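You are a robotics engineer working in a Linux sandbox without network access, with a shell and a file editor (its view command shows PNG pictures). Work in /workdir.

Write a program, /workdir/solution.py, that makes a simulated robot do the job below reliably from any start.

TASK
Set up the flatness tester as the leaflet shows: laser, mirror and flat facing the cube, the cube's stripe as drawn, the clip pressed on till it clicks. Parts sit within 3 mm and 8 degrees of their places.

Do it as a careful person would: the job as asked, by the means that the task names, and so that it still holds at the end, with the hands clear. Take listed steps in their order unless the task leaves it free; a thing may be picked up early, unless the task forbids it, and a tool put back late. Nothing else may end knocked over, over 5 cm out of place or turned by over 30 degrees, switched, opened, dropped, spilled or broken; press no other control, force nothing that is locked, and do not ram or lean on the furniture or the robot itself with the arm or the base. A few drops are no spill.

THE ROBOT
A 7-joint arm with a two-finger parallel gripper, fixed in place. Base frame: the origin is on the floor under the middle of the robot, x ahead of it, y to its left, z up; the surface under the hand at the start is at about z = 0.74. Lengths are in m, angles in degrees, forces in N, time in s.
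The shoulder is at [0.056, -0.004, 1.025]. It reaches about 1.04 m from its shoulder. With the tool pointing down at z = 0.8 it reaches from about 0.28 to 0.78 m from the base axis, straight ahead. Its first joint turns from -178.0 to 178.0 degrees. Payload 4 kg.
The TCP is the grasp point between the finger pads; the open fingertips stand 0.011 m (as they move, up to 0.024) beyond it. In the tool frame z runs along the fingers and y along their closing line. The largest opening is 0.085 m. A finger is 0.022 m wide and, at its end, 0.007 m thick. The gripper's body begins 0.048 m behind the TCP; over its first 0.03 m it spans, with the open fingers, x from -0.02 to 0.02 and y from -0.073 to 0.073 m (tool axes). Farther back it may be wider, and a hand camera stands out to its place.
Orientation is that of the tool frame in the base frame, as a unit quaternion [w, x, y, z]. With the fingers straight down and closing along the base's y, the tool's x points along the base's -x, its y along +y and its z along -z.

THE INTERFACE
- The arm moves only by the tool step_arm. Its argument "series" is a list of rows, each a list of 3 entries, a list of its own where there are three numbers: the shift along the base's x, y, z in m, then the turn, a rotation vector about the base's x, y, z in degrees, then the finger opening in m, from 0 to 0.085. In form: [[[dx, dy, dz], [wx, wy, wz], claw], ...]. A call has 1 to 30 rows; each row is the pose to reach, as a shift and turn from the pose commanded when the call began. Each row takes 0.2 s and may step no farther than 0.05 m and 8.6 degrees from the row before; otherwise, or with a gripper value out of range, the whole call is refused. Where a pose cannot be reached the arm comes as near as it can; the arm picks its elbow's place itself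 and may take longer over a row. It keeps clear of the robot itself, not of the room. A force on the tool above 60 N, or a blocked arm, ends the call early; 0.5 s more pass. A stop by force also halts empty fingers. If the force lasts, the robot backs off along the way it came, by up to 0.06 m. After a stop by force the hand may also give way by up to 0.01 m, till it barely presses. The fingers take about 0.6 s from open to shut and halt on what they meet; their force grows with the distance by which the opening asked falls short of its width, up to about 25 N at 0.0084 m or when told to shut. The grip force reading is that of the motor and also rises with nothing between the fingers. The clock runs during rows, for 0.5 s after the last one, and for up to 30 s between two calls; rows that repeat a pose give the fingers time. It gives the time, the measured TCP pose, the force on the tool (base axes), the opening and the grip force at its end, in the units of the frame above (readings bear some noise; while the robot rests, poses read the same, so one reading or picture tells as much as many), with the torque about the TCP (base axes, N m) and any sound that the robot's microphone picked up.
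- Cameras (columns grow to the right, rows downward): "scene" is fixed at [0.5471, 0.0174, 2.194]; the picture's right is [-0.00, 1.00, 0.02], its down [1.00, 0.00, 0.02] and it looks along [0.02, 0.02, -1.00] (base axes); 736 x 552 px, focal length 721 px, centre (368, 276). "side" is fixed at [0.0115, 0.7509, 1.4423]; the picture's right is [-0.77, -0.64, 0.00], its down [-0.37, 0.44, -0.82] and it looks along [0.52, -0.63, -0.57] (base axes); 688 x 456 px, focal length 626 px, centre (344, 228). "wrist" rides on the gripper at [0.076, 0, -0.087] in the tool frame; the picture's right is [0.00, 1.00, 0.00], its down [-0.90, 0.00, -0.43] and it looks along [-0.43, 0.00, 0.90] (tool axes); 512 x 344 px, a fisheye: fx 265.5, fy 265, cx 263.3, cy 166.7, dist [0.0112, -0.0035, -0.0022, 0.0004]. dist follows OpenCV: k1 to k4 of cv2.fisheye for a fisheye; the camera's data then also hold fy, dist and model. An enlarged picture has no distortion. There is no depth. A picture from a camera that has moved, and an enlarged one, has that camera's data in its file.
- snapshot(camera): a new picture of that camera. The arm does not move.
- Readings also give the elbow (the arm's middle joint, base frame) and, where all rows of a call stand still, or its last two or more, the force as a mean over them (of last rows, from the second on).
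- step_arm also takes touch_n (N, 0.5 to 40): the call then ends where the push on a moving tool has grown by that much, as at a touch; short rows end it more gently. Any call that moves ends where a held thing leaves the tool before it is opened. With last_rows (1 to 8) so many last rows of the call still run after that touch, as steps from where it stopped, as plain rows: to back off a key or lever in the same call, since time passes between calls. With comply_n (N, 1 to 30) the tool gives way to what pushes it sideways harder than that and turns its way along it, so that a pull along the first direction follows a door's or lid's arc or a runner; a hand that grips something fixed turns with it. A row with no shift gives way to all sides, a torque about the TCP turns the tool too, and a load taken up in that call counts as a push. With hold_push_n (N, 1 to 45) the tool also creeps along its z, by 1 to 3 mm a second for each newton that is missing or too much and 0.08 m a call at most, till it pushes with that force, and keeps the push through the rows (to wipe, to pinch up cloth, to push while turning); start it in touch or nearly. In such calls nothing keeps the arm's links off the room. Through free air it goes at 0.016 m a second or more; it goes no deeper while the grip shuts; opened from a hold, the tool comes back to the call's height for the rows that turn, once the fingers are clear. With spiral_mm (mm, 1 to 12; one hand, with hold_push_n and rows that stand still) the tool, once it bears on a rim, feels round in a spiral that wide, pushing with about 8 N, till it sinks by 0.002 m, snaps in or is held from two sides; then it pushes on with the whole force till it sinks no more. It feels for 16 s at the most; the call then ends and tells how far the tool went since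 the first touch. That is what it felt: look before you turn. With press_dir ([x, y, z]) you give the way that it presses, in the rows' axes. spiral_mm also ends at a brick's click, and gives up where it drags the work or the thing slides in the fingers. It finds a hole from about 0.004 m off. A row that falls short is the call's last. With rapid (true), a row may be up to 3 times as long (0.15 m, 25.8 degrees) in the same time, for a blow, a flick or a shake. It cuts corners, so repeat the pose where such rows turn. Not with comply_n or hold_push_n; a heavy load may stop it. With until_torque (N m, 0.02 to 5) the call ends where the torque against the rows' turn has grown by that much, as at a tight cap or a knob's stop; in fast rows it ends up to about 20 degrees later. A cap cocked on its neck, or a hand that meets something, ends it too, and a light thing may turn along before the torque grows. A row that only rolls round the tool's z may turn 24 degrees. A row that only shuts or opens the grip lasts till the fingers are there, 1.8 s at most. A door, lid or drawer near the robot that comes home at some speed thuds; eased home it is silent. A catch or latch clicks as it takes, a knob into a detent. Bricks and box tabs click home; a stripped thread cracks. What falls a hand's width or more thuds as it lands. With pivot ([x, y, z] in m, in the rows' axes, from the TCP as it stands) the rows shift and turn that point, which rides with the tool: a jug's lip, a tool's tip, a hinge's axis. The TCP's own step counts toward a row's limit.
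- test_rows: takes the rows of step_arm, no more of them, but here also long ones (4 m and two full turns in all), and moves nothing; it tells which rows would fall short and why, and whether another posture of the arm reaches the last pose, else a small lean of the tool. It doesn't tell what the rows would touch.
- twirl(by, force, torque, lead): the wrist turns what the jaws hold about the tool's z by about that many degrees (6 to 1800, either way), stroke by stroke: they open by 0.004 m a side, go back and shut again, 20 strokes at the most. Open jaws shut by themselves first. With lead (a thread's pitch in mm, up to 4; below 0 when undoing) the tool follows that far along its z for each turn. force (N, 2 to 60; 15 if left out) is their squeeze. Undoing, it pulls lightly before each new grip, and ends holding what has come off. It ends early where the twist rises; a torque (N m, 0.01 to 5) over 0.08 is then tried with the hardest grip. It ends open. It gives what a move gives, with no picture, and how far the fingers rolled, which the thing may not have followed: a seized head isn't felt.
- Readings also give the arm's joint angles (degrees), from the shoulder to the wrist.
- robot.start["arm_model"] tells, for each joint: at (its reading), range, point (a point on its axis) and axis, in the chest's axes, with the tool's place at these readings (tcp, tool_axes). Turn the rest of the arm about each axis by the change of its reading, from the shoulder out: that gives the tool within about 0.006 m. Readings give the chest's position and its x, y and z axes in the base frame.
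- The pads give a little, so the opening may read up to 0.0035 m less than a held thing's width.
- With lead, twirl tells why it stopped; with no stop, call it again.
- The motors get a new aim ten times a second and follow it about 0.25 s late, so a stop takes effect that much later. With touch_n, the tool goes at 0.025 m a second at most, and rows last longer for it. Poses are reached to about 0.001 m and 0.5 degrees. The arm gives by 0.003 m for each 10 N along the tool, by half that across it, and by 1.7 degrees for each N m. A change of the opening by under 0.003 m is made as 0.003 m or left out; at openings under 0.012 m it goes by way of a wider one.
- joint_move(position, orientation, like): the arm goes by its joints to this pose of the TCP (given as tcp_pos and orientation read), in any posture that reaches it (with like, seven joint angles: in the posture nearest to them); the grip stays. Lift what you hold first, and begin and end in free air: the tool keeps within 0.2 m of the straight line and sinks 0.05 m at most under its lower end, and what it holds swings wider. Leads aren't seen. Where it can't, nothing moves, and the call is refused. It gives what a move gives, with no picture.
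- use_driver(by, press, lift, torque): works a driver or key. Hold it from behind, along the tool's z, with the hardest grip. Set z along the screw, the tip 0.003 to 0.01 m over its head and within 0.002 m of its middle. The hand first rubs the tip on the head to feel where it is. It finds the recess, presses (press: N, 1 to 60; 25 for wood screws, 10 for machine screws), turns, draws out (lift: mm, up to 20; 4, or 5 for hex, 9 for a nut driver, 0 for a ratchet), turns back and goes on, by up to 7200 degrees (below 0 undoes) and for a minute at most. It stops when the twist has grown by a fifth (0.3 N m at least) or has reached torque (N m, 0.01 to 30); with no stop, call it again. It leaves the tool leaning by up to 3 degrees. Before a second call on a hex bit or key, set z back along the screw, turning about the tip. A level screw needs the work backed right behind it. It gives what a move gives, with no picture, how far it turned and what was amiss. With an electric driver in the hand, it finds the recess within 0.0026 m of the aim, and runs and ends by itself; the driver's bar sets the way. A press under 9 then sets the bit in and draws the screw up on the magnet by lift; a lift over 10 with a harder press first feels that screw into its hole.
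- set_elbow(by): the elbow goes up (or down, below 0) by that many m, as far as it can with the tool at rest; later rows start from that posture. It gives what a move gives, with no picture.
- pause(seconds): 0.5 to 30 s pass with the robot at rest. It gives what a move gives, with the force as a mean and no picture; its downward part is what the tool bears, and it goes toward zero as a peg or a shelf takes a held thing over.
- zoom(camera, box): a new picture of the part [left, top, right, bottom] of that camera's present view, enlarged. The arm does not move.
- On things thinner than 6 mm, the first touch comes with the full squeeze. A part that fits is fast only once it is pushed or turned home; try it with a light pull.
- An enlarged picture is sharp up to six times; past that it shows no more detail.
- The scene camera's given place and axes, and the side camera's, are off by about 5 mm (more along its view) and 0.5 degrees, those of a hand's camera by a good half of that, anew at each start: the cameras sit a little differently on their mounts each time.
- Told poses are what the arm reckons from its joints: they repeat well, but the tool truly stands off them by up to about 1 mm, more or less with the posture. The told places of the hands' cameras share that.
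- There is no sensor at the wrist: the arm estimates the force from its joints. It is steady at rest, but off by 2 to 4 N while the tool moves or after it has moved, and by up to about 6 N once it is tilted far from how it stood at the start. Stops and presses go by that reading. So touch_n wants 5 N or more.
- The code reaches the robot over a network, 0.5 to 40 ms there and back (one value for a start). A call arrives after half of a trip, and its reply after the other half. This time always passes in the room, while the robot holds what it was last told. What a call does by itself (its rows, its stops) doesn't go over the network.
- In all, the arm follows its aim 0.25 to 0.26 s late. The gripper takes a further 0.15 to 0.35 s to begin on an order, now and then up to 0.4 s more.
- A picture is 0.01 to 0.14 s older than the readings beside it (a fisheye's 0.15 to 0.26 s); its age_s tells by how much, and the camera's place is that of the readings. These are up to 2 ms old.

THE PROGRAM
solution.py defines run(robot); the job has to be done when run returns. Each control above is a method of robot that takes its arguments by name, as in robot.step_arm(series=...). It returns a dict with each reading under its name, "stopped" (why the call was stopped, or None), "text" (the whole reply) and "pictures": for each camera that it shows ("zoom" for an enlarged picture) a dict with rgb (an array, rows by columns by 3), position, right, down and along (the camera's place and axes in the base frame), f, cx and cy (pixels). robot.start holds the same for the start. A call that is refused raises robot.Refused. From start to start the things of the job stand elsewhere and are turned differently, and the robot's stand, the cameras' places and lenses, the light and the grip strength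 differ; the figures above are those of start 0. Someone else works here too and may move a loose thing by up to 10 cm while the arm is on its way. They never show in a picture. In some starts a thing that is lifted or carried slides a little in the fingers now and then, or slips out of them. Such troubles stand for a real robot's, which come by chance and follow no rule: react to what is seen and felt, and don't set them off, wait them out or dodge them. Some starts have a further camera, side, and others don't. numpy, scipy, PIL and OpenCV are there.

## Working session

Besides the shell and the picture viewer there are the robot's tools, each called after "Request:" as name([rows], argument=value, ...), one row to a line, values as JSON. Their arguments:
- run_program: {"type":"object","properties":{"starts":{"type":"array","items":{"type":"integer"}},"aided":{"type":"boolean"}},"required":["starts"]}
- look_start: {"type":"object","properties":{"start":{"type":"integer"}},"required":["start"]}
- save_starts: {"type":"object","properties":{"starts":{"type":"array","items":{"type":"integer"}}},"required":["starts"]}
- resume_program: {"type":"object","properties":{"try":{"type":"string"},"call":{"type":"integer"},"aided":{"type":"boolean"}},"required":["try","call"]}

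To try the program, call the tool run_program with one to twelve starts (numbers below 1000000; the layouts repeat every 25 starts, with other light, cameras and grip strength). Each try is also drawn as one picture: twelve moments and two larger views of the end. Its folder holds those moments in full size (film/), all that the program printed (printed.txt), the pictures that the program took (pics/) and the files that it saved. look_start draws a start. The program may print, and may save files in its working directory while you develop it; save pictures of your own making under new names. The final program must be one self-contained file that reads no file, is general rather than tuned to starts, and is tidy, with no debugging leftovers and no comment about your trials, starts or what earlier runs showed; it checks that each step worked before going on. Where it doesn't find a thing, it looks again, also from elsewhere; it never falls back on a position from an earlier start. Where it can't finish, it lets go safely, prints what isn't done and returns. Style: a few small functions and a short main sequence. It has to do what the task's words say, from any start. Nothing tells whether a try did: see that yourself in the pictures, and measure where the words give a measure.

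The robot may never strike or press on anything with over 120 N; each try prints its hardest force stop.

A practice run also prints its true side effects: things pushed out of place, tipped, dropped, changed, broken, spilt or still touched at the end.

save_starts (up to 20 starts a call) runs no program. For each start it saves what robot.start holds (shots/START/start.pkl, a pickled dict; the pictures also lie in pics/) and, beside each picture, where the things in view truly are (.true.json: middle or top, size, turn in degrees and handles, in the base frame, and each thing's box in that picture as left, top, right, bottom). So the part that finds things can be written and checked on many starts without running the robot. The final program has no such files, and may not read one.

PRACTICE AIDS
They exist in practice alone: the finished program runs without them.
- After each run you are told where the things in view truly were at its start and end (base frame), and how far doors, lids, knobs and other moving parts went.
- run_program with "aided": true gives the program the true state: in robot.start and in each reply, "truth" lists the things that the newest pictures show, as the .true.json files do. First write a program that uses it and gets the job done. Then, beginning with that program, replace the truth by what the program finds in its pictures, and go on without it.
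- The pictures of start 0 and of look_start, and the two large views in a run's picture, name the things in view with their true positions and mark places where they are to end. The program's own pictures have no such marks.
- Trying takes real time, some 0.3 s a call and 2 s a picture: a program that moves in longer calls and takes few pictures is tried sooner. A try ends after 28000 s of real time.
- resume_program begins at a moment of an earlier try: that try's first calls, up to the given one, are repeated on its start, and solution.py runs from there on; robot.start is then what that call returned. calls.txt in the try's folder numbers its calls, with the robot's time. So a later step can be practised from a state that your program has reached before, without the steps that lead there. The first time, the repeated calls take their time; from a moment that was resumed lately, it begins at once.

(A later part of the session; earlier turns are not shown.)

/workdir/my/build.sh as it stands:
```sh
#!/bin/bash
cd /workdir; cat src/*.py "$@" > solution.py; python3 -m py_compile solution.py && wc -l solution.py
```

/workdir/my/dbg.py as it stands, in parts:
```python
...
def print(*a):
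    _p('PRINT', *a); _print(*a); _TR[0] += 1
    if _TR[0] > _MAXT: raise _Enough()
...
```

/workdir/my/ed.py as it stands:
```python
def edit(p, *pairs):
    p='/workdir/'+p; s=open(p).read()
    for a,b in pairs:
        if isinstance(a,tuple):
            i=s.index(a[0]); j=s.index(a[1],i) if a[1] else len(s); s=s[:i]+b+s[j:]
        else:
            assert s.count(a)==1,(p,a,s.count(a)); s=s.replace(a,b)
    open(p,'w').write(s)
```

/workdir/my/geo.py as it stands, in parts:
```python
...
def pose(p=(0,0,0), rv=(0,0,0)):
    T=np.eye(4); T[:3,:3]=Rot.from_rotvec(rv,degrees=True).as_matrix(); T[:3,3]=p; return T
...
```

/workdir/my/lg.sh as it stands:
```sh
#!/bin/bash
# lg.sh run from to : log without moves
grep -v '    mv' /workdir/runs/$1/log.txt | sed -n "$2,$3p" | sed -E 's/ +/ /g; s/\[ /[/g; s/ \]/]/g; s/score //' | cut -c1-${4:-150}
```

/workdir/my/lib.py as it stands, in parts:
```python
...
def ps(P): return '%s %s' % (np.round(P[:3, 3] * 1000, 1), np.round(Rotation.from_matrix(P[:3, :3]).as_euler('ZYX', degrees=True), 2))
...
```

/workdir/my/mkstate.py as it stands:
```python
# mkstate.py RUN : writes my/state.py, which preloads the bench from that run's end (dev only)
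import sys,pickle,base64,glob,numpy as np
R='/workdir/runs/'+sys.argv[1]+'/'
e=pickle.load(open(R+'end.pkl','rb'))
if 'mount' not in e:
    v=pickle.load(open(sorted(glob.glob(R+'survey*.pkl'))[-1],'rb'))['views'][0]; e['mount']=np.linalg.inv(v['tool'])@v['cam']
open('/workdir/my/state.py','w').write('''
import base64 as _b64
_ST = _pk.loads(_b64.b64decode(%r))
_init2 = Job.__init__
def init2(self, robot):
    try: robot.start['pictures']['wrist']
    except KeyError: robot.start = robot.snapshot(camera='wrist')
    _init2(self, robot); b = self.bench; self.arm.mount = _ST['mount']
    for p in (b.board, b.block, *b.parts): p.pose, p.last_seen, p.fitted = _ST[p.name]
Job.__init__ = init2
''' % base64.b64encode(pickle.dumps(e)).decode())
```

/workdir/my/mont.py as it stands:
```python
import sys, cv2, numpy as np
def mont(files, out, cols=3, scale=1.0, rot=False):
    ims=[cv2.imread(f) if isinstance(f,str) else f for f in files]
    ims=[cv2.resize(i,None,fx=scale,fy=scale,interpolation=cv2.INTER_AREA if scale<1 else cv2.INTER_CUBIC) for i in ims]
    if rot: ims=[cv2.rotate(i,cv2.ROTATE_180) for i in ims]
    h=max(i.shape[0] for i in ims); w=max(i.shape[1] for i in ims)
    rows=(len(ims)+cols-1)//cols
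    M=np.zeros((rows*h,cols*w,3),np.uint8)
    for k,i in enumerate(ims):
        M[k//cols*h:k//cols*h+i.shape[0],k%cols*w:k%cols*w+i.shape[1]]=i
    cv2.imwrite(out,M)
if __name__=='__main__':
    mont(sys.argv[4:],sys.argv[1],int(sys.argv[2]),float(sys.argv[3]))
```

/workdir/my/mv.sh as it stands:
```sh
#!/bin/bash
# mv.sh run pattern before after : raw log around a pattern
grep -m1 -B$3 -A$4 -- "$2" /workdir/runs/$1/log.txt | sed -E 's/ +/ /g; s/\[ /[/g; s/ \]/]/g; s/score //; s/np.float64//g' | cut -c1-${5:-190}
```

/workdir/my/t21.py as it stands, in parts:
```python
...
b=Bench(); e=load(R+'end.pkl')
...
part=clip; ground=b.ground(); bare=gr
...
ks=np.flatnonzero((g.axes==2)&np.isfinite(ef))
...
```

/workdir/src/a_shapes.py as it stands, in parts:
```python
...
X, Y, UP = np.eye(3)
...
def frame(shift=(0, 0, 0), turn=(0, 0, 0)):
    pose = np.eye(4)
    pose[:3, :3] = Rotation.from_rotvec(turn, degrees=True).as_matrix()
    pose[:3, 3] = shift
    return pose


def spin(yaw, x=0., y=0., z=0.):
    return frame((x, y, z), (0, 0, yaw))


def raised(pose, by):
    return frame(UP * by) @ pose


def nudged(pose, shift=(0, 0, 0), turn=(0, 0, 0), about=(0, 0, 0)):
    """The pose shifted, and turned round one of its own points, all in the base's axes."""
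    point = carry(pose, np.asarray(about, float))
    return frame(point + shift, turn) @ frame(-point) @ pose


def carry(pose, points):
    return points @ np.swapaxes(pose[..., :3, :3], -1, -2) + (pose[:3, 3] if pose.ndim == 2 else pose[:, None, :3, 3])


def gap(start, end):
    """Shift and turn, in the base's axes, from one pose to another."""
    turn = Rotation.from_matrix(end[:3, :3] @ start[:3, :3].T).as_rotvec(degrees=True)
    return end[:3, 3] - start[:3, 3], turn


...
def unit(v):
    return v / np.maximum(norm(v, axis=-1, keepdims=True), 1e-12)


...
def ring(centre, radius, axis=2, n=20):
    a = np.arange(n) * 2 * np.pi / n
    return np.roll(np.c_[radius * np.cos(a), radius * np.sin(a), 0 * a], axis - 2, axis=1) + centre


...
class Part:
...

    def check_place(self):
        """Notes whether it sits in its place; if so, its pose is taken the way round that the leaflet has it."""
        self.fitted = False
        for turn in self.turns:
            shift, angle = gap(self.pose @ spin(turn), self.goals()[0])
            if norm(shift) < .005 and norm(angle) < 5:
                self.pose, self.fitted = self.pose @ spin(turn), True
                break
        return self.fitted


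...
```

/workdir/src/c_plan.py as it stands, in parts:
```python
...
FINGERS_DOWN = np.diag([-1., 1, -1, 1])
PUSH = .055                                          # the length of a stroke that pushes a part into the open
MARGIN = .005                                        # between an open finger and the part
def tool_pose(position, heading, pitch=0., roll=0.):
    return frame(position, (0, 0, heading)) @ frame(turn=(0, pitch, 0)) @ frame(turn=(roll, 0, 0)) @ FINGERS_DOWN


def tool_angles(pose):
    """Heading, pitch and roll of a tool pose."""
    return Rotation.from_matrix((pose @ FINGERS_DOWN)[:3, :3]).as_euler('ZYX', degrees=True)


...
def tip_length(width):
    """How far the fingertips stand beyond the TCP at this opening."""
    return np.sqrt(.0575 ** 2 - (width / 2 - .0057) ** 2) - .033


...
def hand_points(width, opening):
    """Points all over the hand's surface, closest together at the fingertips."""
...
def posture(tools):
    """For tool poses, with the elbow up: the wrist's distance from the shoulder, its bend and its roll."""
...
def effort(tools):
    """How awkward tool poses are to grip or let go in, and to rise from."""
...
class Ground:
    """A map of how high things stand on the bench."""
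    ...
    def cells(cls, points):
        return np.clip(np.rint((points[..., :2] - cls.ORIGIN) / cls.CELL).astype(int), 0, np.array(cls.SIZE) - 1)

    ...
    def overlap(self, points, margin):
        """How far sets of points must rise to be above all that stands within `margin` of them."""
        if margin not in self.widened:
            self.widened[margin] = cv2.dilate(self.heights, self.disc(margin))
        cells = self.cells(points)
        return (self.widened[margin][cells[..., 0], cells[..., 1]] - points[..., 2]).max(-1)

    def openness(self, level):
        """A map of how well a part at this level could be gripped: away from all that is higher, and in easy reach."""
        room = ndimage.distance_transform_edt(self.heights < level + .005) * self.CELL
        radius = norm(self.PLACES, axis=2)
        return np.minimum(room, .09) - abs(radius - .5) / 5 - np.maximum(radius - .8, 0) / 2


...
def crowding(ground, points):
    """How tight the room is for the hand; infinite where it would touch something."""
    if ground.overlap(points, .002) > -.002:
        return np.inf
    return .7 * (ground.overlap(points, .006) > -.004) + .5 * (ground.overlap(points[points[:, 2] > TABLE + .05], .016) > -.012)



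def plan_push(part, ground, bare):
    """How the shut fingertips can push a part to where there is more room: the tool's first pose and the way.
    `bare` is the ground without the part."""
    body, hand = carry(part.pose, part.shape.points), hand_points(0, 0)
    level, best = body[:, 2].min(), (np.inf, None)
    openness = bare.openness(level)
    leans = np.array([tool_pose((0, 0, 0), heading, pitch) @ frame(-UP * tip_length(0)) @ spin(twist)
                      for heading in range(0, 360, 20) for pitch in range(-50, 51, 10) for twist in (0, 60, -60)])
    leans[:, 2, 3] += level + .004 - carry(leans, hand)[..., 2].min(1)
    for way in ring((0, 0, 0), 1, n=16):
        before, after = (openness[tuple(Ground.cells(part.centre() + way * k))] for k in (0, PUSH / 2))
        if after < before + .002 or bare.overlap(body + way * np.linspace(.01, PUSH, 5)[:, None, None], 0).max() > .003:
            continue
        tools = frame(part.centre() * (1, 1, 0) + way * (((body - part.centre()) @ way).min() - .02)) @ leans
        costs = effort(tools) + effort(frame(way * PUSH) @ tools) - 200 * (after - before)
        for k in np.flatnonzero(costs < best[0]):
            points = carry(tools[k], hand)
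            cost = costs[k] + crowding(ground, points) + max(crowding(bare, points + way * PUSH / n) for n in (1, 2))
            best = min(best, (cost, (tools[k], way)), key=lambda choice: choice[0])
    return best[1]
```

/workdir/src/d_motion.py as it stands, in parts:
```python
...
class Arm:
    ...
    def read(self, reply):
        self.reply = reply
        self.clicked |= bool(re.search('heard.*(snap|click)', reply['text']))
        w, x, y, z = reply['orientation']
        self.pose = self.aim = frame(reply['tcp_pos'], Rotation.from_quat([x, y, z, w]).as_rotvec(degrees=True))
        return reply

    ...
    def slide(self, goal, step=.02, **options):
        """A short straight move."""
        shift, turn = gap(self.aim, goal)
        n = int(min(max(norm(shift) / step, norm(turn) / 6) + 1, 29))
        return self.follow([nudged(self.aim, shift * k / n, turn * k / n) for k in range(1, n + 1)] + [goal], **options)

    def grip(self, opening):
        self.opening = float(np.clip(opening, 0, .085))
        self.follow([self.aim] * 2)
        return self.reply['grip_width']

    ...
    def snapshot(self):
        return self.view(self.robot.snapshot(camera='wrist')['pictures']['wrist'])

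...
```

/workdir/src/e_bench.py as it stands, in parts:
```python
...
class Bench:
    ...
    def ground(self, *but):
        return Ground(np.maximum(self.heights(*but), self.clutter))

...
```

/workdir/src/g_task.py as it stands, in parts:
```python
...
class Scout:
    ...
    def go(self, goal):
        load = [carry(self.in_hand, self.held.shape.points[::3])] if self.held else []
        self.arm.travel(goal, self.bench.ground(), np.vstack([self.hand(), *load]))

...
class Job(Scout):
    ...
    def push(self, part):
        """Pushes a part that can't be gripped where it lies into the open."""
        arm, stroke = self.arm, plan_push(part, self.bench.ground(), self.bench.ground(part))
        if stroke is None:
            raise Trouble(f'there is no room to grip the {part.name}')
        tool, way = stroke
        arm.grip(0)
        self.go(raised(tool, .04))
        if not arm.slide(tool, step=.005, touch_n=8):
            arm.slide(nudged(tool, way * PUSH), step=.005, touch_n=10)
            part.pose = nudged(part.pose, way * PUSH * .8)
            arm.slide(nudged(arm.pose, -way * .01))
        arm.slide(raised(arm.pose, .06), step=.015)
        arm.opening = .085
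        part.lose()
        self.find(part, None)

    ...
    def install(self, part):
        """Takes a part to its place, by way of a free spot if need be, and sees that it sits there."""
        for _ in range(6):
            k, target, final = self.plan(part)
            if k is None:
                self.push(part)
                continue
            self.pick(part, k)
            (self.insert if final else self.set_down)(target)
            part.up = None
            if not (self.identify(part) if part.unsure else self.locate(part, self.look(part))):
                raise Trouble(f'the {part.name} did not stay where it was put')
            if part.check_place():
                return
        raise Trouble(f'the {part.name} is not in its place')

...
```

View /tmp/o.png

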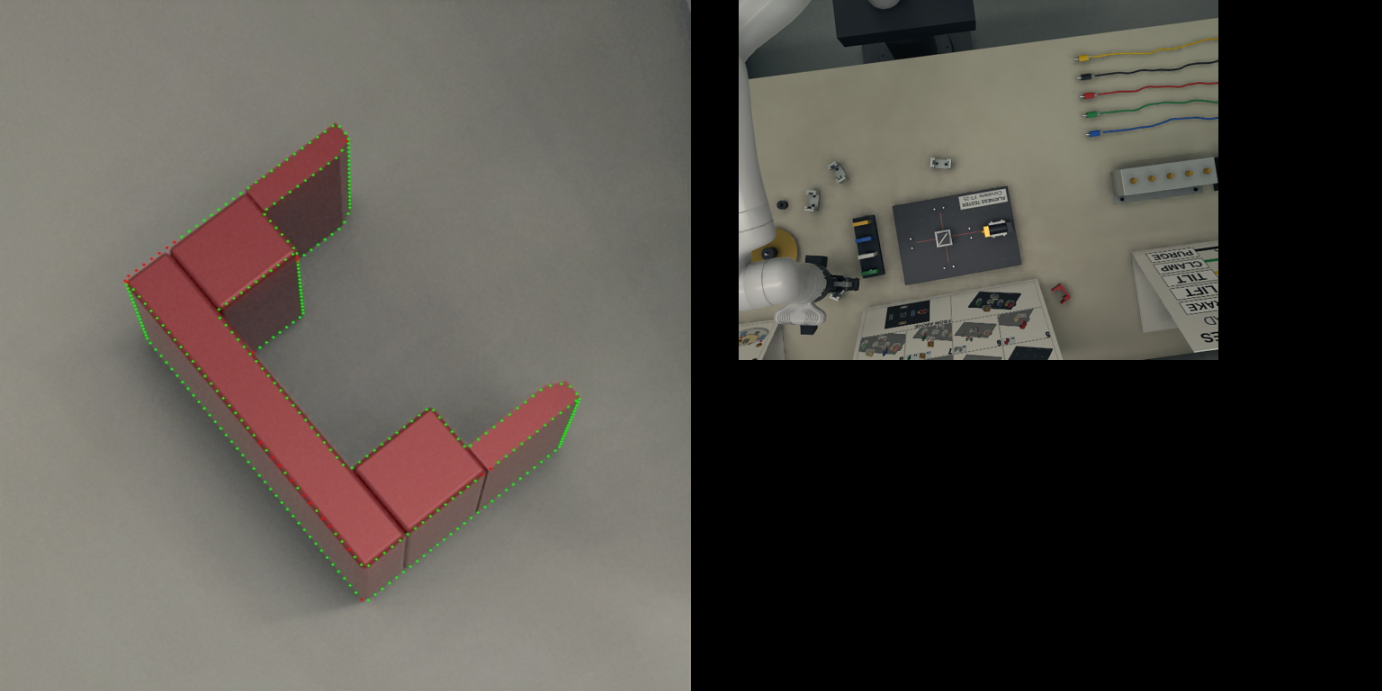

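```bash
cd /workdir; python3 - <<'E'
exec(open('my/ed.py').read())
edit('src/c_plan.py',
(("def plan_push",None),'''def plan_push(part, ground, bare):
    """How the shut fingertips can push a part to where there is more room: the tool's first and last pose.
    `bare` is the ground without the part."""
    body, hand, centre = carry(part.pose, part.shape.points), hand_points(0, 0), part.centre() * (1, 1, 0)
    level, best = body[:, 2].min(), (np.inf, None)
    openness = bare.openness(level)
    leans = np.array([tool_pose((0, 0, 0), heading, pitch) @ frame(-UP * tip_length(0)) @ spin(twist)
                      for heading in range(0, 360, 15) for pitch in (0, 15, 30, 37, 44, 51) for twist in range(0, 360, 30)])
    leans[:, 2, 3] += level + .005 - carry(leans, hand[hand[:, 2] > .015])[..., 2].min(1)
    for way, standoff in itertools.product(ring((0, 0, 0), 1, n=16), (.016, .028, .04)):
        gain = openness[tuple(Ground.cells(centre + way * PUSH))] - openness[tuple(Ground.cells(centre))]
        if gain < .002 or bare.overlap(body + way * np.linspace(.01, PUSH, 4)[:, None, None], 0).max() > .003:
            continue
        starts = frame(centre + way * (((body - centre) @ way).min() - standoff)) @ leans
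        ends = frame(way * (standoff + PUSH - .01)) @ starts
        costs = effort(starts) + effort(ends) - 200 * gain
        for k in np.flatnonzero(costs < best[0]):
            first, last = carry(starts[k], hand), carry(ends[k], hand)
            cost = costs[k] + crowding(ground, first) + max(crowding(bare, last), crowding(bare, (first + last) / 2))
            best = min(best, (cost, (starts[k], ends[k])), key=lambda choice: choice[0])
    return best[1]
'''),
("PUSH = .055                                          # the length of a stroke that pushes a part into the open","PUSH = .04                                           # how far one stroke pushes a part"))
edit('src/g_task.py',
(("        tool, way = stroke","        arm.slide(raised(arm.pose, .06)"),'''        start, end = stroke
        arm.grip(0)
        self.go(raised(start, .04))
        if not arm.slide(start, step=.005, touch_n=8):
            arm.slide(end, step=.005, touch_n=10)
            way = unit(gap(start, end)[0])
            part.pose = nudged(part.pose, way * PUSH)
            arm.slide(nudged(arm.pose, -way * .01))
'''))
E
sed -i '/^t=time.time(); r=plan_push/,$d' my/t21.py; cat >> my/t21.py <<'E'
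t=time.time(); r=plan_push(clip,b.ground(),gr); print(time.time()-t)
if r: print(ps(r[0]),tool_angles(r[0]),ps(r[1]),posture(r[0]),effort(r[0][None]))
E
python3 my/t21.py | tail -2
```

```text
0.8767056465148926
[812.3 300.9 771.8] [ -63.43  -14.48 -153.43] [116.57  14.48 -26.57] [844.8 333.5 771.8] [ -63.43  -14.48 -153.43] (np.float64(0.6691875365598314), np.float64(37.47116615257048), np.float64(-101.09112170078373)) [1.15]
```

```bash
cd /workdir; sed -i 's| - np.maximum(radius - .8, 0) / 2| - np.maximum(radius - .8, 0)|' src/c_plan.py; cat >> my/t21.py <<'E'
part=clip; ground=b.ground(); bare=gr
body, hand, centre = carry(part.pose, part.shape.points), hand_points(0, 0), part.centre() * (1, 1, 0)
level=body[:,2].min(); op=bare.openness(level)
leans = np.array([tool_pose((0, 0, 0), heading, pitch) @ frame(-UP * tip_length(0)) @ spin(twist)
                      for heading in range(0, 360, 15) for pitch in (0, 15, 30, 37, 44, 51) for twist in range(0, 360, 30)])
leans[:, 2, 3] += level + .005 - carry(leans, hand[hand[:, 2] > .015])[..., 2].min(1)
for way in ring((0,0,0),1,n=16)[5:11]:
  for so in (.016,.028):
    tools = frame(centre + way * (((body - centre) @ way).min() - so)) @ leans
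    c=effort(tools) + effort(frame(way * (so+.03)) @ tools); ks=np.flatnonzero(np.isfinite(c))
    o1=np.array([ground.overlap(carry(tools[k],hand),.002) for k in ks]); o2=np.array([bare.overlap(carry(tools[k],hand)+way*(so+.03),.002) for k in ks])
    k=ks[o1.argmin()]; P=carry(tools[k],hand); cc=Ground.cells(P); d=ground.widened[.002][cc[:,0],cc[:,1]]-P[:,2]
    print(way,so,len(ks),(o1<-.002).sum(),(o2<-.002).sum(),((o1<-.002)&(o2<-.002)).sum(), np.round(o1.min(),4),np.round(hand[d.argmax()]*1000),np.round(P[d.argmax()]*1000))
E
python3 my/t21.py | tail -14
```

```text
0.8592383861541748
[878.9 351.9 770.4] [-152.47   42.3  -148.31] [ 27.53 -42.3  -31.69] [825.3 329.7 770.4] [-152.47   42.3  -148.31] (np.float64(0.7204466659628528), np.float64(48.117687699307346), np.float64(131.00070114593464)) [5.29]
[-0.38  0.92  0.  ] 0.016 146 0 89 0 0.0499 [ 11. -13.  14.] [851. 285. 759.]
[-0.38  0.92  0.  ] 0.028 145 0 88 0 0.0943 [-11.  -8.  24.] [876. 284. 766.]
[-0.71  0.71  0.  ] 0.016 147 0 90 0 0.028 [ 20.  25. -11.] [845. 279. 781.]
[-0.71  0.71  0.  ] 0.028 125 0 86 0 0.107 [11. 13. 14.] [884. 282. 768.]
[-0.92  0.38  0.  ] 0.016 106 0 52 0 0.0391 [-12.  33. -11.] [856. 286. 782.]
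[-0.92  0.38  0.  ] 0.028 76 0 40 0 0.0672 [ 20.  33. -11.] [863. 278. 778.]
[-1.  0.  0.] 0.016 82 0 41 0 0.0046 [11.  4. 14.] [876. 331. 753.]
[-1.  0.  0.] 0.028 70 0 35 0 -0.0007 [-11.   9.   2.] [878. 326. 758.]
[-0.92 -0.38  0.  ] 0.016 82 0 38 0 0.0018 [11. -8. 16.] [874. 333. 756.]
[-0.92 -0.38  0.  ] 0.028 70 3 32 3 -0.0046 [11.  8. 24.] [889. 351. 745.]
[-0.71 -0.71  0.  ] 0.016 83 0 37 0 0.0014 [11.  0. 12.] [864. 350. 757.]
[-0.71 -0.71  0.  ] 0.028 70 26 30 25 -0.0046 [-11.   0.  24.] [880. 364. 745.]
```

```bash
cd /workdir; my/build.sh my/dbg.py my/state.py
```

```text
1543 solution.py
```

Request:
resume_program(try="015_start3", call=208)

```text
start 3: the program crashed; ended at 589 s after 1 calls; force stops 0; side effects: none; picture: runs/016_start3/film.png
truly, at the start (base frame, m): breadboard middle [0.682, 0.102, 0.752], turned -88.0 degrees; slotted holder middle [0.507, 0.087, 0.757], turned -102.0 degrees; gold flat middle [0.623, -0.113, 0.768], turned -87.0 degrees; slotted holder middle [0.497, -0.159, 0.757], turned -155.0 degrees; blue lens middle [0.661, -0.111, 0.768], turned -87.0 degrees; slotted holder middle [0.555, -0.228, 0.757], turned 167.0 degrees; white screen middle [0.699, -0.109, 0.768], turned -87.0 degrees; slotted holder middle [0.768, -0.188, 0.757], turned 151.0 degrees; green mirror middle [0.737, -0.107, 0.768], turned -87.0 degrees; cube seat middle [0.592, 0.455, 0.753], turned 89.0 degrees; splitter cube middle [0.503, 0.358, 0.752], turned 74.0 degrees; laser cradle middle [0.444, 0.051, 0.756], turned 109.0 degrees; laser middle [0.766, 0.389, 0.752], turned 169.0 degrees; laser clip middle [0.764, 0.326, 0.749], turned 125.0 degrees; slotted block middle [0.68, -0.11, 0.749], turned -87.0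 degrees; disk rest middle [0.555, -0.305, 0.752], turned 90.0 degrees
truly, at the end (base frame, m): breadboard middle [0.682, 0.102, 0.752], turned -88.0 degrees; slotted holder middle [0.507, 0.087, 0.757], turned -102.0 degrees; gold flat middle [0.623, -0.113, 0.768], turned -87.0 degrees; slotted holder middle [0.497, -0.159, 0.757], turned -155.0 degrees; blue lens middle [0.661, -0.111, 0.768], turned -87.0 degrees; slotted holder middle [0.555, -0.228, 0.757], turned 167.0 degrees; white screen middle [0.699, -0.109, 0.768], turned -87.0 degrees; slotted holder middle [0.768, -0.188, 0.757], turned 151.0 degrees; green mirror middle [0.737, -0.107, 0.768], turned -87.0 degrees; cube seat middle [0.683, 0.072, 0.769], turned 92.0 degrees; splitter cube middle [0.683, 0.072, 0.788], turned 92.0 degrees; laser cradle middle [0.677, 0.199, 0.772], turned 92.0 degrees; laser middle [0.678, 0.196, 0.788], turned -87.0 degrees; laser clip middle [0.851, 0.329, 0.749], turned -104.0 degrees; leaflet middle [0.913, 0.072, 0.873], turned -88.0 degrees; slotted block middle [0.68, -0.11, 0.749], turned -87.0 degrees
Traceback (most recent call last):
  File "solution.py", line 1529, in run
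    try: _run(robot)
         ~~~~^^^^^^^
  File "solution.py", line 1432, in run
    job, trouble_at, failures = Job(robot), None, 0
                                ~~~^^^^^^^
  File "solution.py", line 1541, in init2
    _init2(self, robot); b = self.bench; self.arm.mount = _ST['mount']
    ~~~~~~^^^^^^^^^^^^^
  File "solution.py", line 1525, in init
    def init(self, robot): _JOB.append(self); _init(self, robot)
                                              ~~~~~^^^^^^^^^^^^^
  File "solution.py", line 1205, in __init__
    super().__init__(robot)
    ~~~~~~~~~~~~~~~~^^^^^^^
  File "solution.py", line 1031, in __init__
    self.arm, self.bench = Arm(robot), Bench()
                           ~~~^^^^^^^
  File "solution.py", line 666, in __init__
    self.read(robot.start)
    ~~~~~~~~~^^^^^^^^^^^^^
  File "solution.py", line 673, in read
    w, x, y, z = reply['orientation']
                 ~~~~~^^^^^^^^^^^^^^^
KeyError: 'orientation'

During handling of the above exception, another exception occurred:

Traceback (most recent call last):
  File "solution.py", line 1533, in run
    if _JOB: b = _JOB[0].bench; _pk.dump({p.name: (p.pose, p.last_seen, p.fitted) for p in (b.board, b.block, *b.parts)} | {'mount': _JOB[0].arm.mount}, open('end.pkl', 'wb'))
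                 ^^^^^^^^^^^^^
AttributeError: 'Job' object has no attribute 'bench'
```

```bash
cd /workdir; python3 - <<'E'
exec(open('my/ed.py').read())
edit('my/mkstate.py',("""    try: robot.start['pictures']['wrist']
    except KeyError: robot.start = robot.snapshot(camera='wrist')
""","""    robot.start = dict(robot.pause(seconds=.5), pictures=robot.snapshot(camera='wrist')['pictures'])
"""))
E
python3 my/mkstate.py 015_start3; my/build.sh my/dbg.py my/state.py
```

```text
1542 solution.py
```

Request:
resume_program(try="015_start3", call=208)

```text
start 3: the program ran to its end; ended at 1043 s after 266 calls; force stops 0; side effects: none; picture: runs/017_start3/film.png
truly, at the start (base frame, m): breadboard middle [0.682, 0.102, 0.752], turned -88.0 degrees; slotted holder middle [0.507, 0.087, 0.757], turned -102.0 degrees; gold flat middle [0.623, -0.113, 0.768], turned -87.0 degrees; slotted holder middle [0.497, -0.159, 0.757], turned -155.0 degrees; blue lens middle [0.661, -0.111, 0.768], turned -87.0 degrees; slotted holder middle [0.555, -0.228, 0.757], turned 167.0 degrees; white screen middle [0.699, -0.109, 0.768], turned -87.0 degrees; slotted holder middle [0.768, -0.188, 0.757], turned 151.0 degrees; green mirror middle [0.737, -0.107, 0.768], turned -87.0 degrees; cube seat middle [0.592, 0.455, 0.753], turned 89.0 degrees; splitter cube middle [0.503, 0.358, 0.752], turned 74.0 degrees; laser cradle middle [0.444, 0.051, 0.756], turned 109.0 degrees; laser middle [0.766, 0.389, 0.752], turned 169.0 degrees; laser clip middle [0.764, 0.326, 0.749], turned 125.0 degrees; slotted block middle [0.68, -0.11, 0.749], turned -87.0 degrees; disk rest middle [0.555, -0.305, 0.752], turned 90.0 degrees
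truly, at the end (base frame, m): breadboard middle [0.682, 0.102, 0.752], turned -88.0 degrees; slotted holder middle [0.613, 0.069, 0.773], turned -88.0 degrees; gold flat middle [0.754, 0.074, 0.789], turned -87.0 degrees; slotted holder middle [0.753, 0.074, 0.773], turned 93.0 degrees; blue lens middle [0.681, 0.134, 0.789], turned 3.0 degrees; slotted holder middle [0.687, -0.007, 0.773], turned -178.0 degrees; white screen middle [0.614, 0.069, 0.789], turned -88.0 degrees; slotted holder middle [0.681, 0.134, 0.773], turned -177.0 degrees; green mirror middle [0.687, -0.007, 0.789], turned -178.0 degrees; cube seat middle [0.683, 0.072, 0.769], turned 92.0 degrees; splitter cube middle [0.683, 0.072, 0.788], turned 92.0 degrees; laser cradle middle [0.678, 0.199, 0.772], turned 92.0 degrees; laser middle [0.679, 0.196, 0.788], turned -88.0 degrees; laser clip middle [0.678, 0.199, 0.79], turned -88.0 degrees; slotted block middle [0.68, -0.11, 0.749], turned -87.0 degrees
solution.py:1362: UserWarning: Gimbal lock detected. Setting third angle to zero since it is not possible to uniquely determine all angles.
  k, target, final = self.plan(part)
The flatness tester is set up.
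```

```bash
cd /workdir; my/lg.sh 017_start3 1 400 | sed -n '/INSTALL clip/,/INSTALL flat holder/p' | cut -c1-190; my/mv.sh 017_start3 PUSH 0 10; grep -v '    mv' runs/017_start3/log.txt | tail -15 | cut -c1-130
```

```text
[109] INSTALL clip
[122] plan: none
[122] PUSH clip
[138] FIND clip
[138] LOOK_AROUND
[154] IDENTIFY clip
[159] fit#16 locate CLIP 0.89/247 [807.1 296.4 747.3] [13.6 -89.6 -83.] moved [-1.5 -1.8 -1.6] [-0.1 0.4 179.7]
[163] fit#17 locate CLIP 0.87/217 [807.8 297.4 747.9] [58.2 -89.7 -127.] moved [0.6 0.9 0.6] [-0.1 -0.2 0.5]
[163] -> identify True [807.8 297.4 747.9] [58.2 -89.7 -127.] 
[163] -> find None [807.8 297.4 747.9] [58.2 -89.7 -127.] 
[175] plan clip axis 2 costs 11.7 [('0.5', 0.7, [-159.0, 20.0, 0.0]), ('0.5', 0.0, [130.0, 20.0, -0.0])] tcp [21.6 -16.4 14.] [449.3 187. 749.] [-140.
[175] PICK clip
[181] fit#18 locate CLIP 0.87/222 [806.8 297.1 746.8] [90.7 -89.6 -160.1] moved [-0.9 -0.2 -1.2] [-0.2 -0.1 -0.6]
[184] SET_DOWN
[188] MEASURE_HELD
[188] fit#19 best CLIP 0.62/121 [9. 14.4 26.] [-0.8 70. 89.2] moved [4.2 0.5 -4.9] [-0.1 -0.1 -0.]
[188] fit#20 best CLIP 0.80/166 [8.9 14.6 25.6] [-0.5 67.3 89.1] moved [4.1 0.7 -5.3] [-0.1 -2.8 0.3]
[188] -> held True [8.9 14.6 25.6] [-0.5 67.3 89.1]
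[191] RELEASE
[195] fit#21 locate CLIP 0.83/218 [450. 187.9 748.1] [-48.6 -89.7 -91.7] moved [0.8 0.8 -0.9] [0.2 0.2 -0.3]
[206] plan clip axis 1 costs 2.6 [('1.6', 0.7, [-140.0, -35.0, -0.0]), ('3.9', 1.2, [-87.0, 55.0, 0.0])] tcp [19. 0. 37.] [677.8 199.6 776.1] [-87.4 -
[206] PICK clip
[214] fit#22 locate CLIP 0.93/206 [449.1 186.5 748.2] [7.3 -89.6 -147.9] moved [-0.9 -1.5 0.] [-0.3 0.3 -0.3]
[217] INSERT
[222] MEASURE_HELD
[222] fit#23 best CLIP 0.71/124 [-20.3 0. 37.] [179.9 55.3 -179.9] moved [3. 0.1 -4.6] [0.1 -0.3 -0.]
[222] fit#24 best CLIP 0.66/74 [-21.1 -1.2 49.] [179.9 42.2 -179.9] moved [0.1 -1.1 4.9] [0. 12.9 -0.1]
[222] -> held True [-20.3 0. 37.] [179.9 55.3 -179.9]
[223] fit#25 line_up CRADLE 0.76/119 [677.7 199.5 757.] [-87.3 -0.1 0.1] moved [-0.1 -0.2 0.1] [-0. -0. 0.1]
[226] RELEASE
[229] fit#26 locate CLIP 0.92/170 [677.4 199.5 776.] [-87. -0.5 -0.] moved [-0.3 0.1 -0.2] [-0.5 -0. 0.3]
[229] PRESS clip
[240] fit#27 locate CLIP 0.68/90 [678. 199.1 774.6] [-87. -0.4 0.] moved [0.5 -0.4 -1.5] [0.1 -0. -0.]
[242] fit#28 lean CLIP 0.91/148 [677.8 200.3 773.8] [-87.4 3.2 -0.4] moved [-0. 0.4 -0.7] [3.6 0.6 -0.4]
[242] INSTALL flat holder
[122] PUSH clip
[128] mv2 [745. -184.7 827.5] [170 10 0] e [0.3 -0.2 -0.4] 0.3 F [0.0, -0.2, -1.4] w0.0 J [-29 65 -42 50 41 66 -13] t700 
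[132] mv29 [841.1 331.3 836.9] [-36 -26 17] e [-1. 0.2 -0.] 0.2 F [1.9, -0.1, -2.6] w0.0 J [18 77 -56 29 76 64 100] t707 
[133] mv3 [881.4 347.8 809.6] [-36 -31 20] e [0.7 0.3 0.1] 0.3 F [2.6, 0.5, -2.7] w0.0 J [23 84 -53 18 78 57 105] t708 
[134] mv10 [880.6 346.8 769.4] [-36 -31 21] e [-0.1 -0.7 -0.1] 0.2 F [2.6, -0.7, -1.5] w0.0 J [22 86 -51 19 78 54 102] t710 {'touch_n': 8} 
[136] mv13 [827.6 325. 769.8] [-36 -31 20] e [0.5 -0.3 0.3] 0.1 F [2.7, -0.6, -0.8] w0.0 J [14 77 -47 49 87 50 80] t713 {'touch_n': 10} 
[137] mv2 [836.6 329.2 769.8] [-36 -31 20] e [-0.2 0.4 0.] 0.1 F [2.0, -0.9, -1.9] w0.0 J [15 78 -48 45 86 51 83] t714 
[138] mv6 [836.5 329.5 829.8] [-36 -31 21] e [-0.1 0.3 -0.] 0.1 F [2.1, -0.2, -2.7] w0.0 J [15 74 -51 44 83 55 87] t716 
[138] FIND clip
[138] LOOK_AROUND
[141] mv29 [646.6 305.7 862.4] [160 6 0] e [-0. -0.3 0.1] 0.4 F [0.5, 1.2, -1.6] w85.1 J [16 59 -36 53 37 74 -67] t723 
[ 394]  fit#69 locate CRADLE score 0.78/101 [678.7 199.5 758. ] [-87.3  -0.    0.1] moved [-0.6 -0.4  0.1] [-0.  -0.1 -0. ]
[ 396]  fit#70 locate SEAT score 0.77/167 [683.3  71.8 755.3] [-87.3  -0.4  -0.3] moved [-1.4  0.5 -0.8] [-0.1  0.1  0. ]
[ 398]  fit#71 locate CUBE score 0.89/184 [683.5  72.1 775.2] [-87.5   0.3   0.2] moved [-1.5 -1.  -0.6] [ 0.1 -0.1  0. ]
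[ 400]  fit#72 locate LASER score 0.71/153 [679.2 198.9 776.7] [-87.3  -0.1  -1.5] moved [-0.7 -0.3 -0.8] [-0.1  0.5 -0.3]
[ 402]  fit#73 locate CLIP score 0.87/148 [678.  200.5 775.1] [-87.6   3.3  -0.5] moved [-1.3 -0.3  0.3] [ 0.1  0.1 -0.3]
[ 405]  fit#74 locate HOLDER score 0.71/167 [753.6  74.9 755.2] [-87.3  -0.1   0.3] moved [ 0.5  1.6 -0.5] [-0.1 -0.3 -0.2]
[ 407]  fit#75 locate HOLDER score 0.83/196 [686.4  -6.  754.6] [-177.5   -0.    -0.2] moved [-0.5  0.4 -0.3] [ 0.2  0.  -0.3]
[ 410]  fit#76 locate HOLDER score 0.79/204 [614.1  68.9 755. ] [-87.4  -0.    0. ] moved [-0.   0.1 -0.4] [-0.  -0.   0.1]
[ 413]  fit#77 locate HOLDER score 0.83/234 [680.3 133.9 755. ] [ 3. -0. -0.] moved [-1.  -0.1 -0.2] [-0.  -0.   0.1]
[ 415]  fit#78 locate FACED_PLATE score 0.93/141 [753.4  74.3 765.9] [-86.8   0.   -0.4] moved [-0.9  0.5 -0.7] [-0.   0.4  0.1]
[ 417]  fit#79 locate FACED_PLATE score 0.87/187 [687.5  -6.  766.5] [-177.3    0.2   -0.3] moved [-0.1  0.7  0.3] [-0.1 -0.1  0.1
[ 419]  fit#80 locate CLEAR_PLATE score 0.83/173 [614.3  68.9 766.2] [-87.4   0.2   0.1] moved [-0.4 -0.2 -0.7] [ 0.1  0.1 -0.1]
[ 422]  fit#81 locate CLEAR_PLATE score 0.83/167 [681.6 134.7 766.8] [ 3.  -0.1  0.3] moved [-0.1 -0.1  0.8] [ 0.2 -0.2  0.1]
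[ 422] FREE_HAND
[ 425] PRINT The flatness tester is set up.
```

```bash
cd /workdir; my/mv.sh 017_start3 PRESS 0 16; my/mv.sh 015_start0 PRESS 3 16; cd runs/017_start3;  python3 ../../my/mont.py /tmp/o.png 3 0.6 f026* f028* f073*
```

```text
[229] PRESS clip
[230] mv2 [677.3 134.2 828.9] [-91 50 -1] e [-0.3 -0.1 -0.2] 0.3 F [0.2, -1.8, -1.8] w0.0 J [-34 84 -75 62 28 64 80] t818 
[232] mv10 [677.1 199.8 839.5] [-90 0 0] e [-0.3 0. -0.6] 0.2 F [0.2, 0.5, -1.6] w0.0 J [1 65 -50 52 45 79 51] t821 
[233] mv9 [678.2 199.8 829.7] [-90 0 0] e [0.8 0. 4.6] 0.2 F [0.4, -0.2, -0.3] w0.0 J [1 66 -50 52 45 78 51] t823 {'touch_n': 6} ['stopped in row 9: the force on the tool changed by as much 
[234] mv2 [678.4 200. 829.6] [-90 0 0] e [0.2 0.2 2.9] 0.1 F [-0.2, -0.4, 2.9] w0.0 J [1 66 -50 52 45 78 51] t824 
[235] mv2 [678.5 200.1 829.5] [-90 0 0] e [0.2 0.2 4.9] 0.1 F [-1.6, -1.0, 7.0] w0.0 J [1 66 -50 52 45 78 51] t825 
[236] mv2 [678.7 200.2 829.4] [-90 0 0] e [0.2 0.1 2.9] 0.0 F [-3.1, -1.7, 11.1] w0.0 J [1 66 -49 52 45 77 51] t826 
[237] mv2 [678.6 200.1 828.5] [-90 0 0] e [0.1 0. 5.] 0.2 F [-5.1, -2.6, 14.1] w0.0 J [1 66 -49 52 45 77 51] t827 ['heard: snap']
[238] mv5 [677. 200. 852.1] [-90 0 0] e [-0.4 0.2 -6.] 0.2 F [0.2, 0.3, -1.4] w0.0 J [2 64 -50 51 44 80 52] t828 
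[238] mv2 [677. 199.5 852.] [-90 0 0] e [0. -0.5 -0.1] 0.0 F [0.4, 0.7, -1.5] w85.1 J [2 64 -50 51 44 80 52] t830 
[239] mv3 [677.7 187.5 864.7] [-90 0 0] e [0.3 -0.1 -0.3] 0.3 F [0.9, -0.9, -1.4] w85.1 J [1 63 -49 50 43 81 53] t831 
[240] fit#27 locate CLIP 0.68/90 [678. 199.1 774.6] [-87. -0.4 0.] moved [0.5 -0.4 -1.5] [0.1 -0. -0.]
[242] fit#28 lean CLIP 0.91/148 [677.8 200.3 773.8] [-87.4 3.2 -0.4] moved [-0. 0.4 -0.7] [3.6 0.6 -0.4]
[242] INSTALL flat holder
[243] plan flat holder axis 0 costs 0.3 [('0.0', 0.0, [-64.0, 0.0, 0.0]), ('0.2', 0.0, [-177.0, 0.0, 0.0])] tcp [0. 0. 28.4] [752.4 74.3 755.8] [92.5 0. -0.] (True,)
[243] PICK flat holder
[245] mv13 [496. -159.1 802.8] [-64 0 0] e [-0.6 -0. -0.1] 0.3 F [0.5, 0.7, -1.7] w58.5 J [-54 55 -58 100 55 58 90] t837 
[591] mv3 [534.7 47.4 839.6] [-31 -45 0] e [-0.2 -0.1 -0.1] 0.1 F [2.8, 0.4, 0.2] w50.3 J [68 50 58 130 14 -7 102] t567 
[592] mv7 [539.5 47.5 864.7] [-40 -20 0] e [0.1 0.3 0.2] 0.3 F [2.5, -1.4, -0.9] w50.3 J [31 30 21 110 12 30 117] t569 
[593] fit#74 locate CLIP 0.84/175 [550.7 37.7 776.7] [148.6 -0.4 -0.2] moved [0.4 -0.3 0.7] [0.3 0.2 0.1]
[593] PRESS clip
[593] mv2 [539.6 47.5 864.7] [-40 -20 0] e [0.2 0.2 0.2] 0.2 F [2.6, -1.4, -0.9] w0.0 J [31 30 21 110 12 30 117] t571 
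[594] mv6 [551.2 37.2 840.4] [-45 0 0] e [0.4 -0.3 -0.4] 0.3 F [3.0, -0.1, -0.7] w0.0 J [8 38 6 94 -5 48 135] t572 
[596] mv9 [551. 37.3 829.] [-45 0 0] e [0.2 -0.2 3.2] 0.3 F [0.6, -1.0, 1.3] w0.0 J [8 38 6 95 -5 47 135] t575 {'touch_n': 6} ['stopped in row 8: the force on the tool changed by as much as 
[597] mv2 [551.3 37. 828.9] [-45 0 0] e [0.3 -0.3 2.9] 0.6 F [1.1, -0.9, 5.8] w0.0 J [7 39 5 94 -5 47 135] t576 
[598] mv2 [551.3 37.1 828.8] [-45 0 0] e [0.2 -0.1 4.9] 0.3 F [-0.4, -2.1, 11.0] w0.0 J [7 39 5 94 -5 47 135] t576 
[599] mv2 [551.3 37. 827.7] [-45 0 0] e [0.2 -0.2 6.8] 0.4 F [-2.2, -1.5, 15.0] w0.0 J [7 39 5 95 -5 47 135] t577 ['heard: snap']
[600] mv5 [550. 37.9 857.7] [-45 0 0] e [-0.8 0.4 -1.1] 0.2 F [1.1, -0.5, 0.6] w0.0 J [7 36 5 93 -4 51 134] t579 
[601] mv2 [550. 37.9 857.8] [-45 0 0] e [-0.6 0.3 -0.7] 0.1 F [1.2, -0.4, 0.7] w85.1 J [7 36 5 93 -4 51 134] t581 
[601] mv3 [558.1 29. 865.1] [-50 0 0] e [-0.4 0.6 -0.5] 0.3 F [1.4, 0.1, -0.2] w85.1 J [7 36 6 91 -5 53 131] t582 
[603] fit#75 locate CLIP 0.82/129 [549.9 38.7 774.3] [148.9 -0.6 -0.4] moved [-0.8 0.9 -2.4] [0.3 0.1 0.4]
[603] INSTALL flat holder
[604] plan flat holder axis 0 costs 1.1 [('0.0', 0.0, [-178.0, 5.0, 0.0]), ('0.3', 0.0, [59.0, 5.0, -0.0])] tcp [0. -2.7 48.3] [403.7 44.7 755.5] [148.6 0. 0.] (True,)
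[604] PICK flat holder
[606] mv21 [552.2 -193.1 802.6] [-178 5 0] e [-0.4 0.2 -0.2] 0.4 F [2.4, 0.8, 1.5] w58.5 J [-2 46 35 94 -38 48 56] t588 
[607] fit#76 locate HOLDER 0.87/473 [555.3 -192.5 739.1] [-87.5 0. 0.3] moved [-0.1 0.7 0.7] [0.1 -0.4 0.1]
[608] mv2 [552.2 -193.1 802.8] [-178 5 0] e [-0.1 -0.5 0.2] 0.3 F [2.4, 0.8, 1.5] w58.5 J [-2 46 35 94 -38 48 56] t589 
```

View /tmp/o.png

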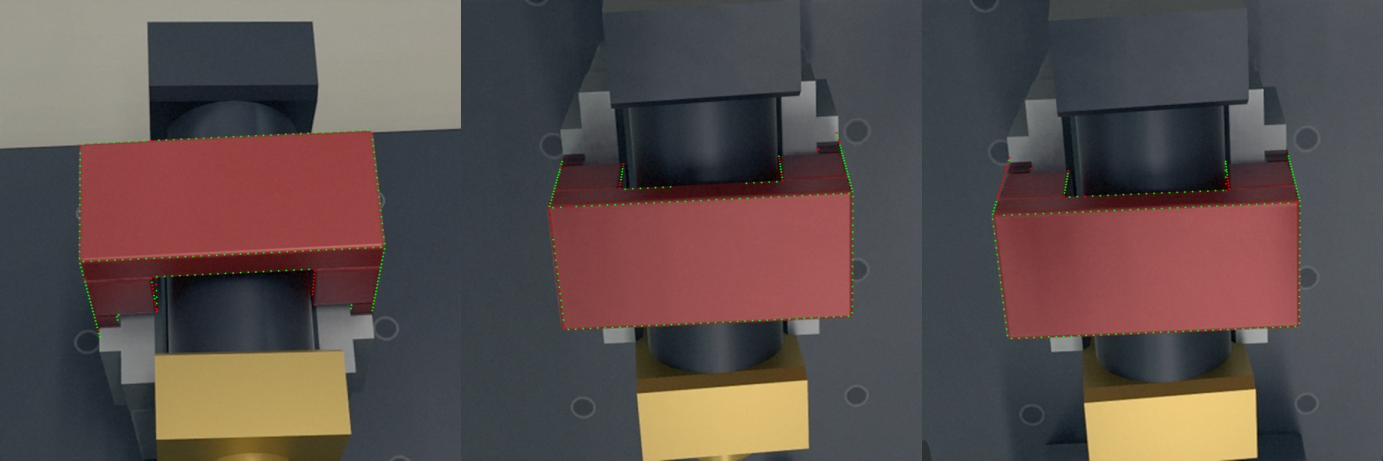

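```bash
cd /workdir; python3 - <<'E'
exec(open('my/ed.py').read())
edit('src/a_shapes.py',("def check_place(self):","def check_place(self, tilt=7):"),("norm(angle) < 5:","norm(angle) < tilt:"))
edit('src/g_task.py',("            if part.check_place():\n                return","            if part.check_place(tilt=5):\n                return"))
E
my/build.sh my/dbg.py
```

```text
1533 solution.py
```

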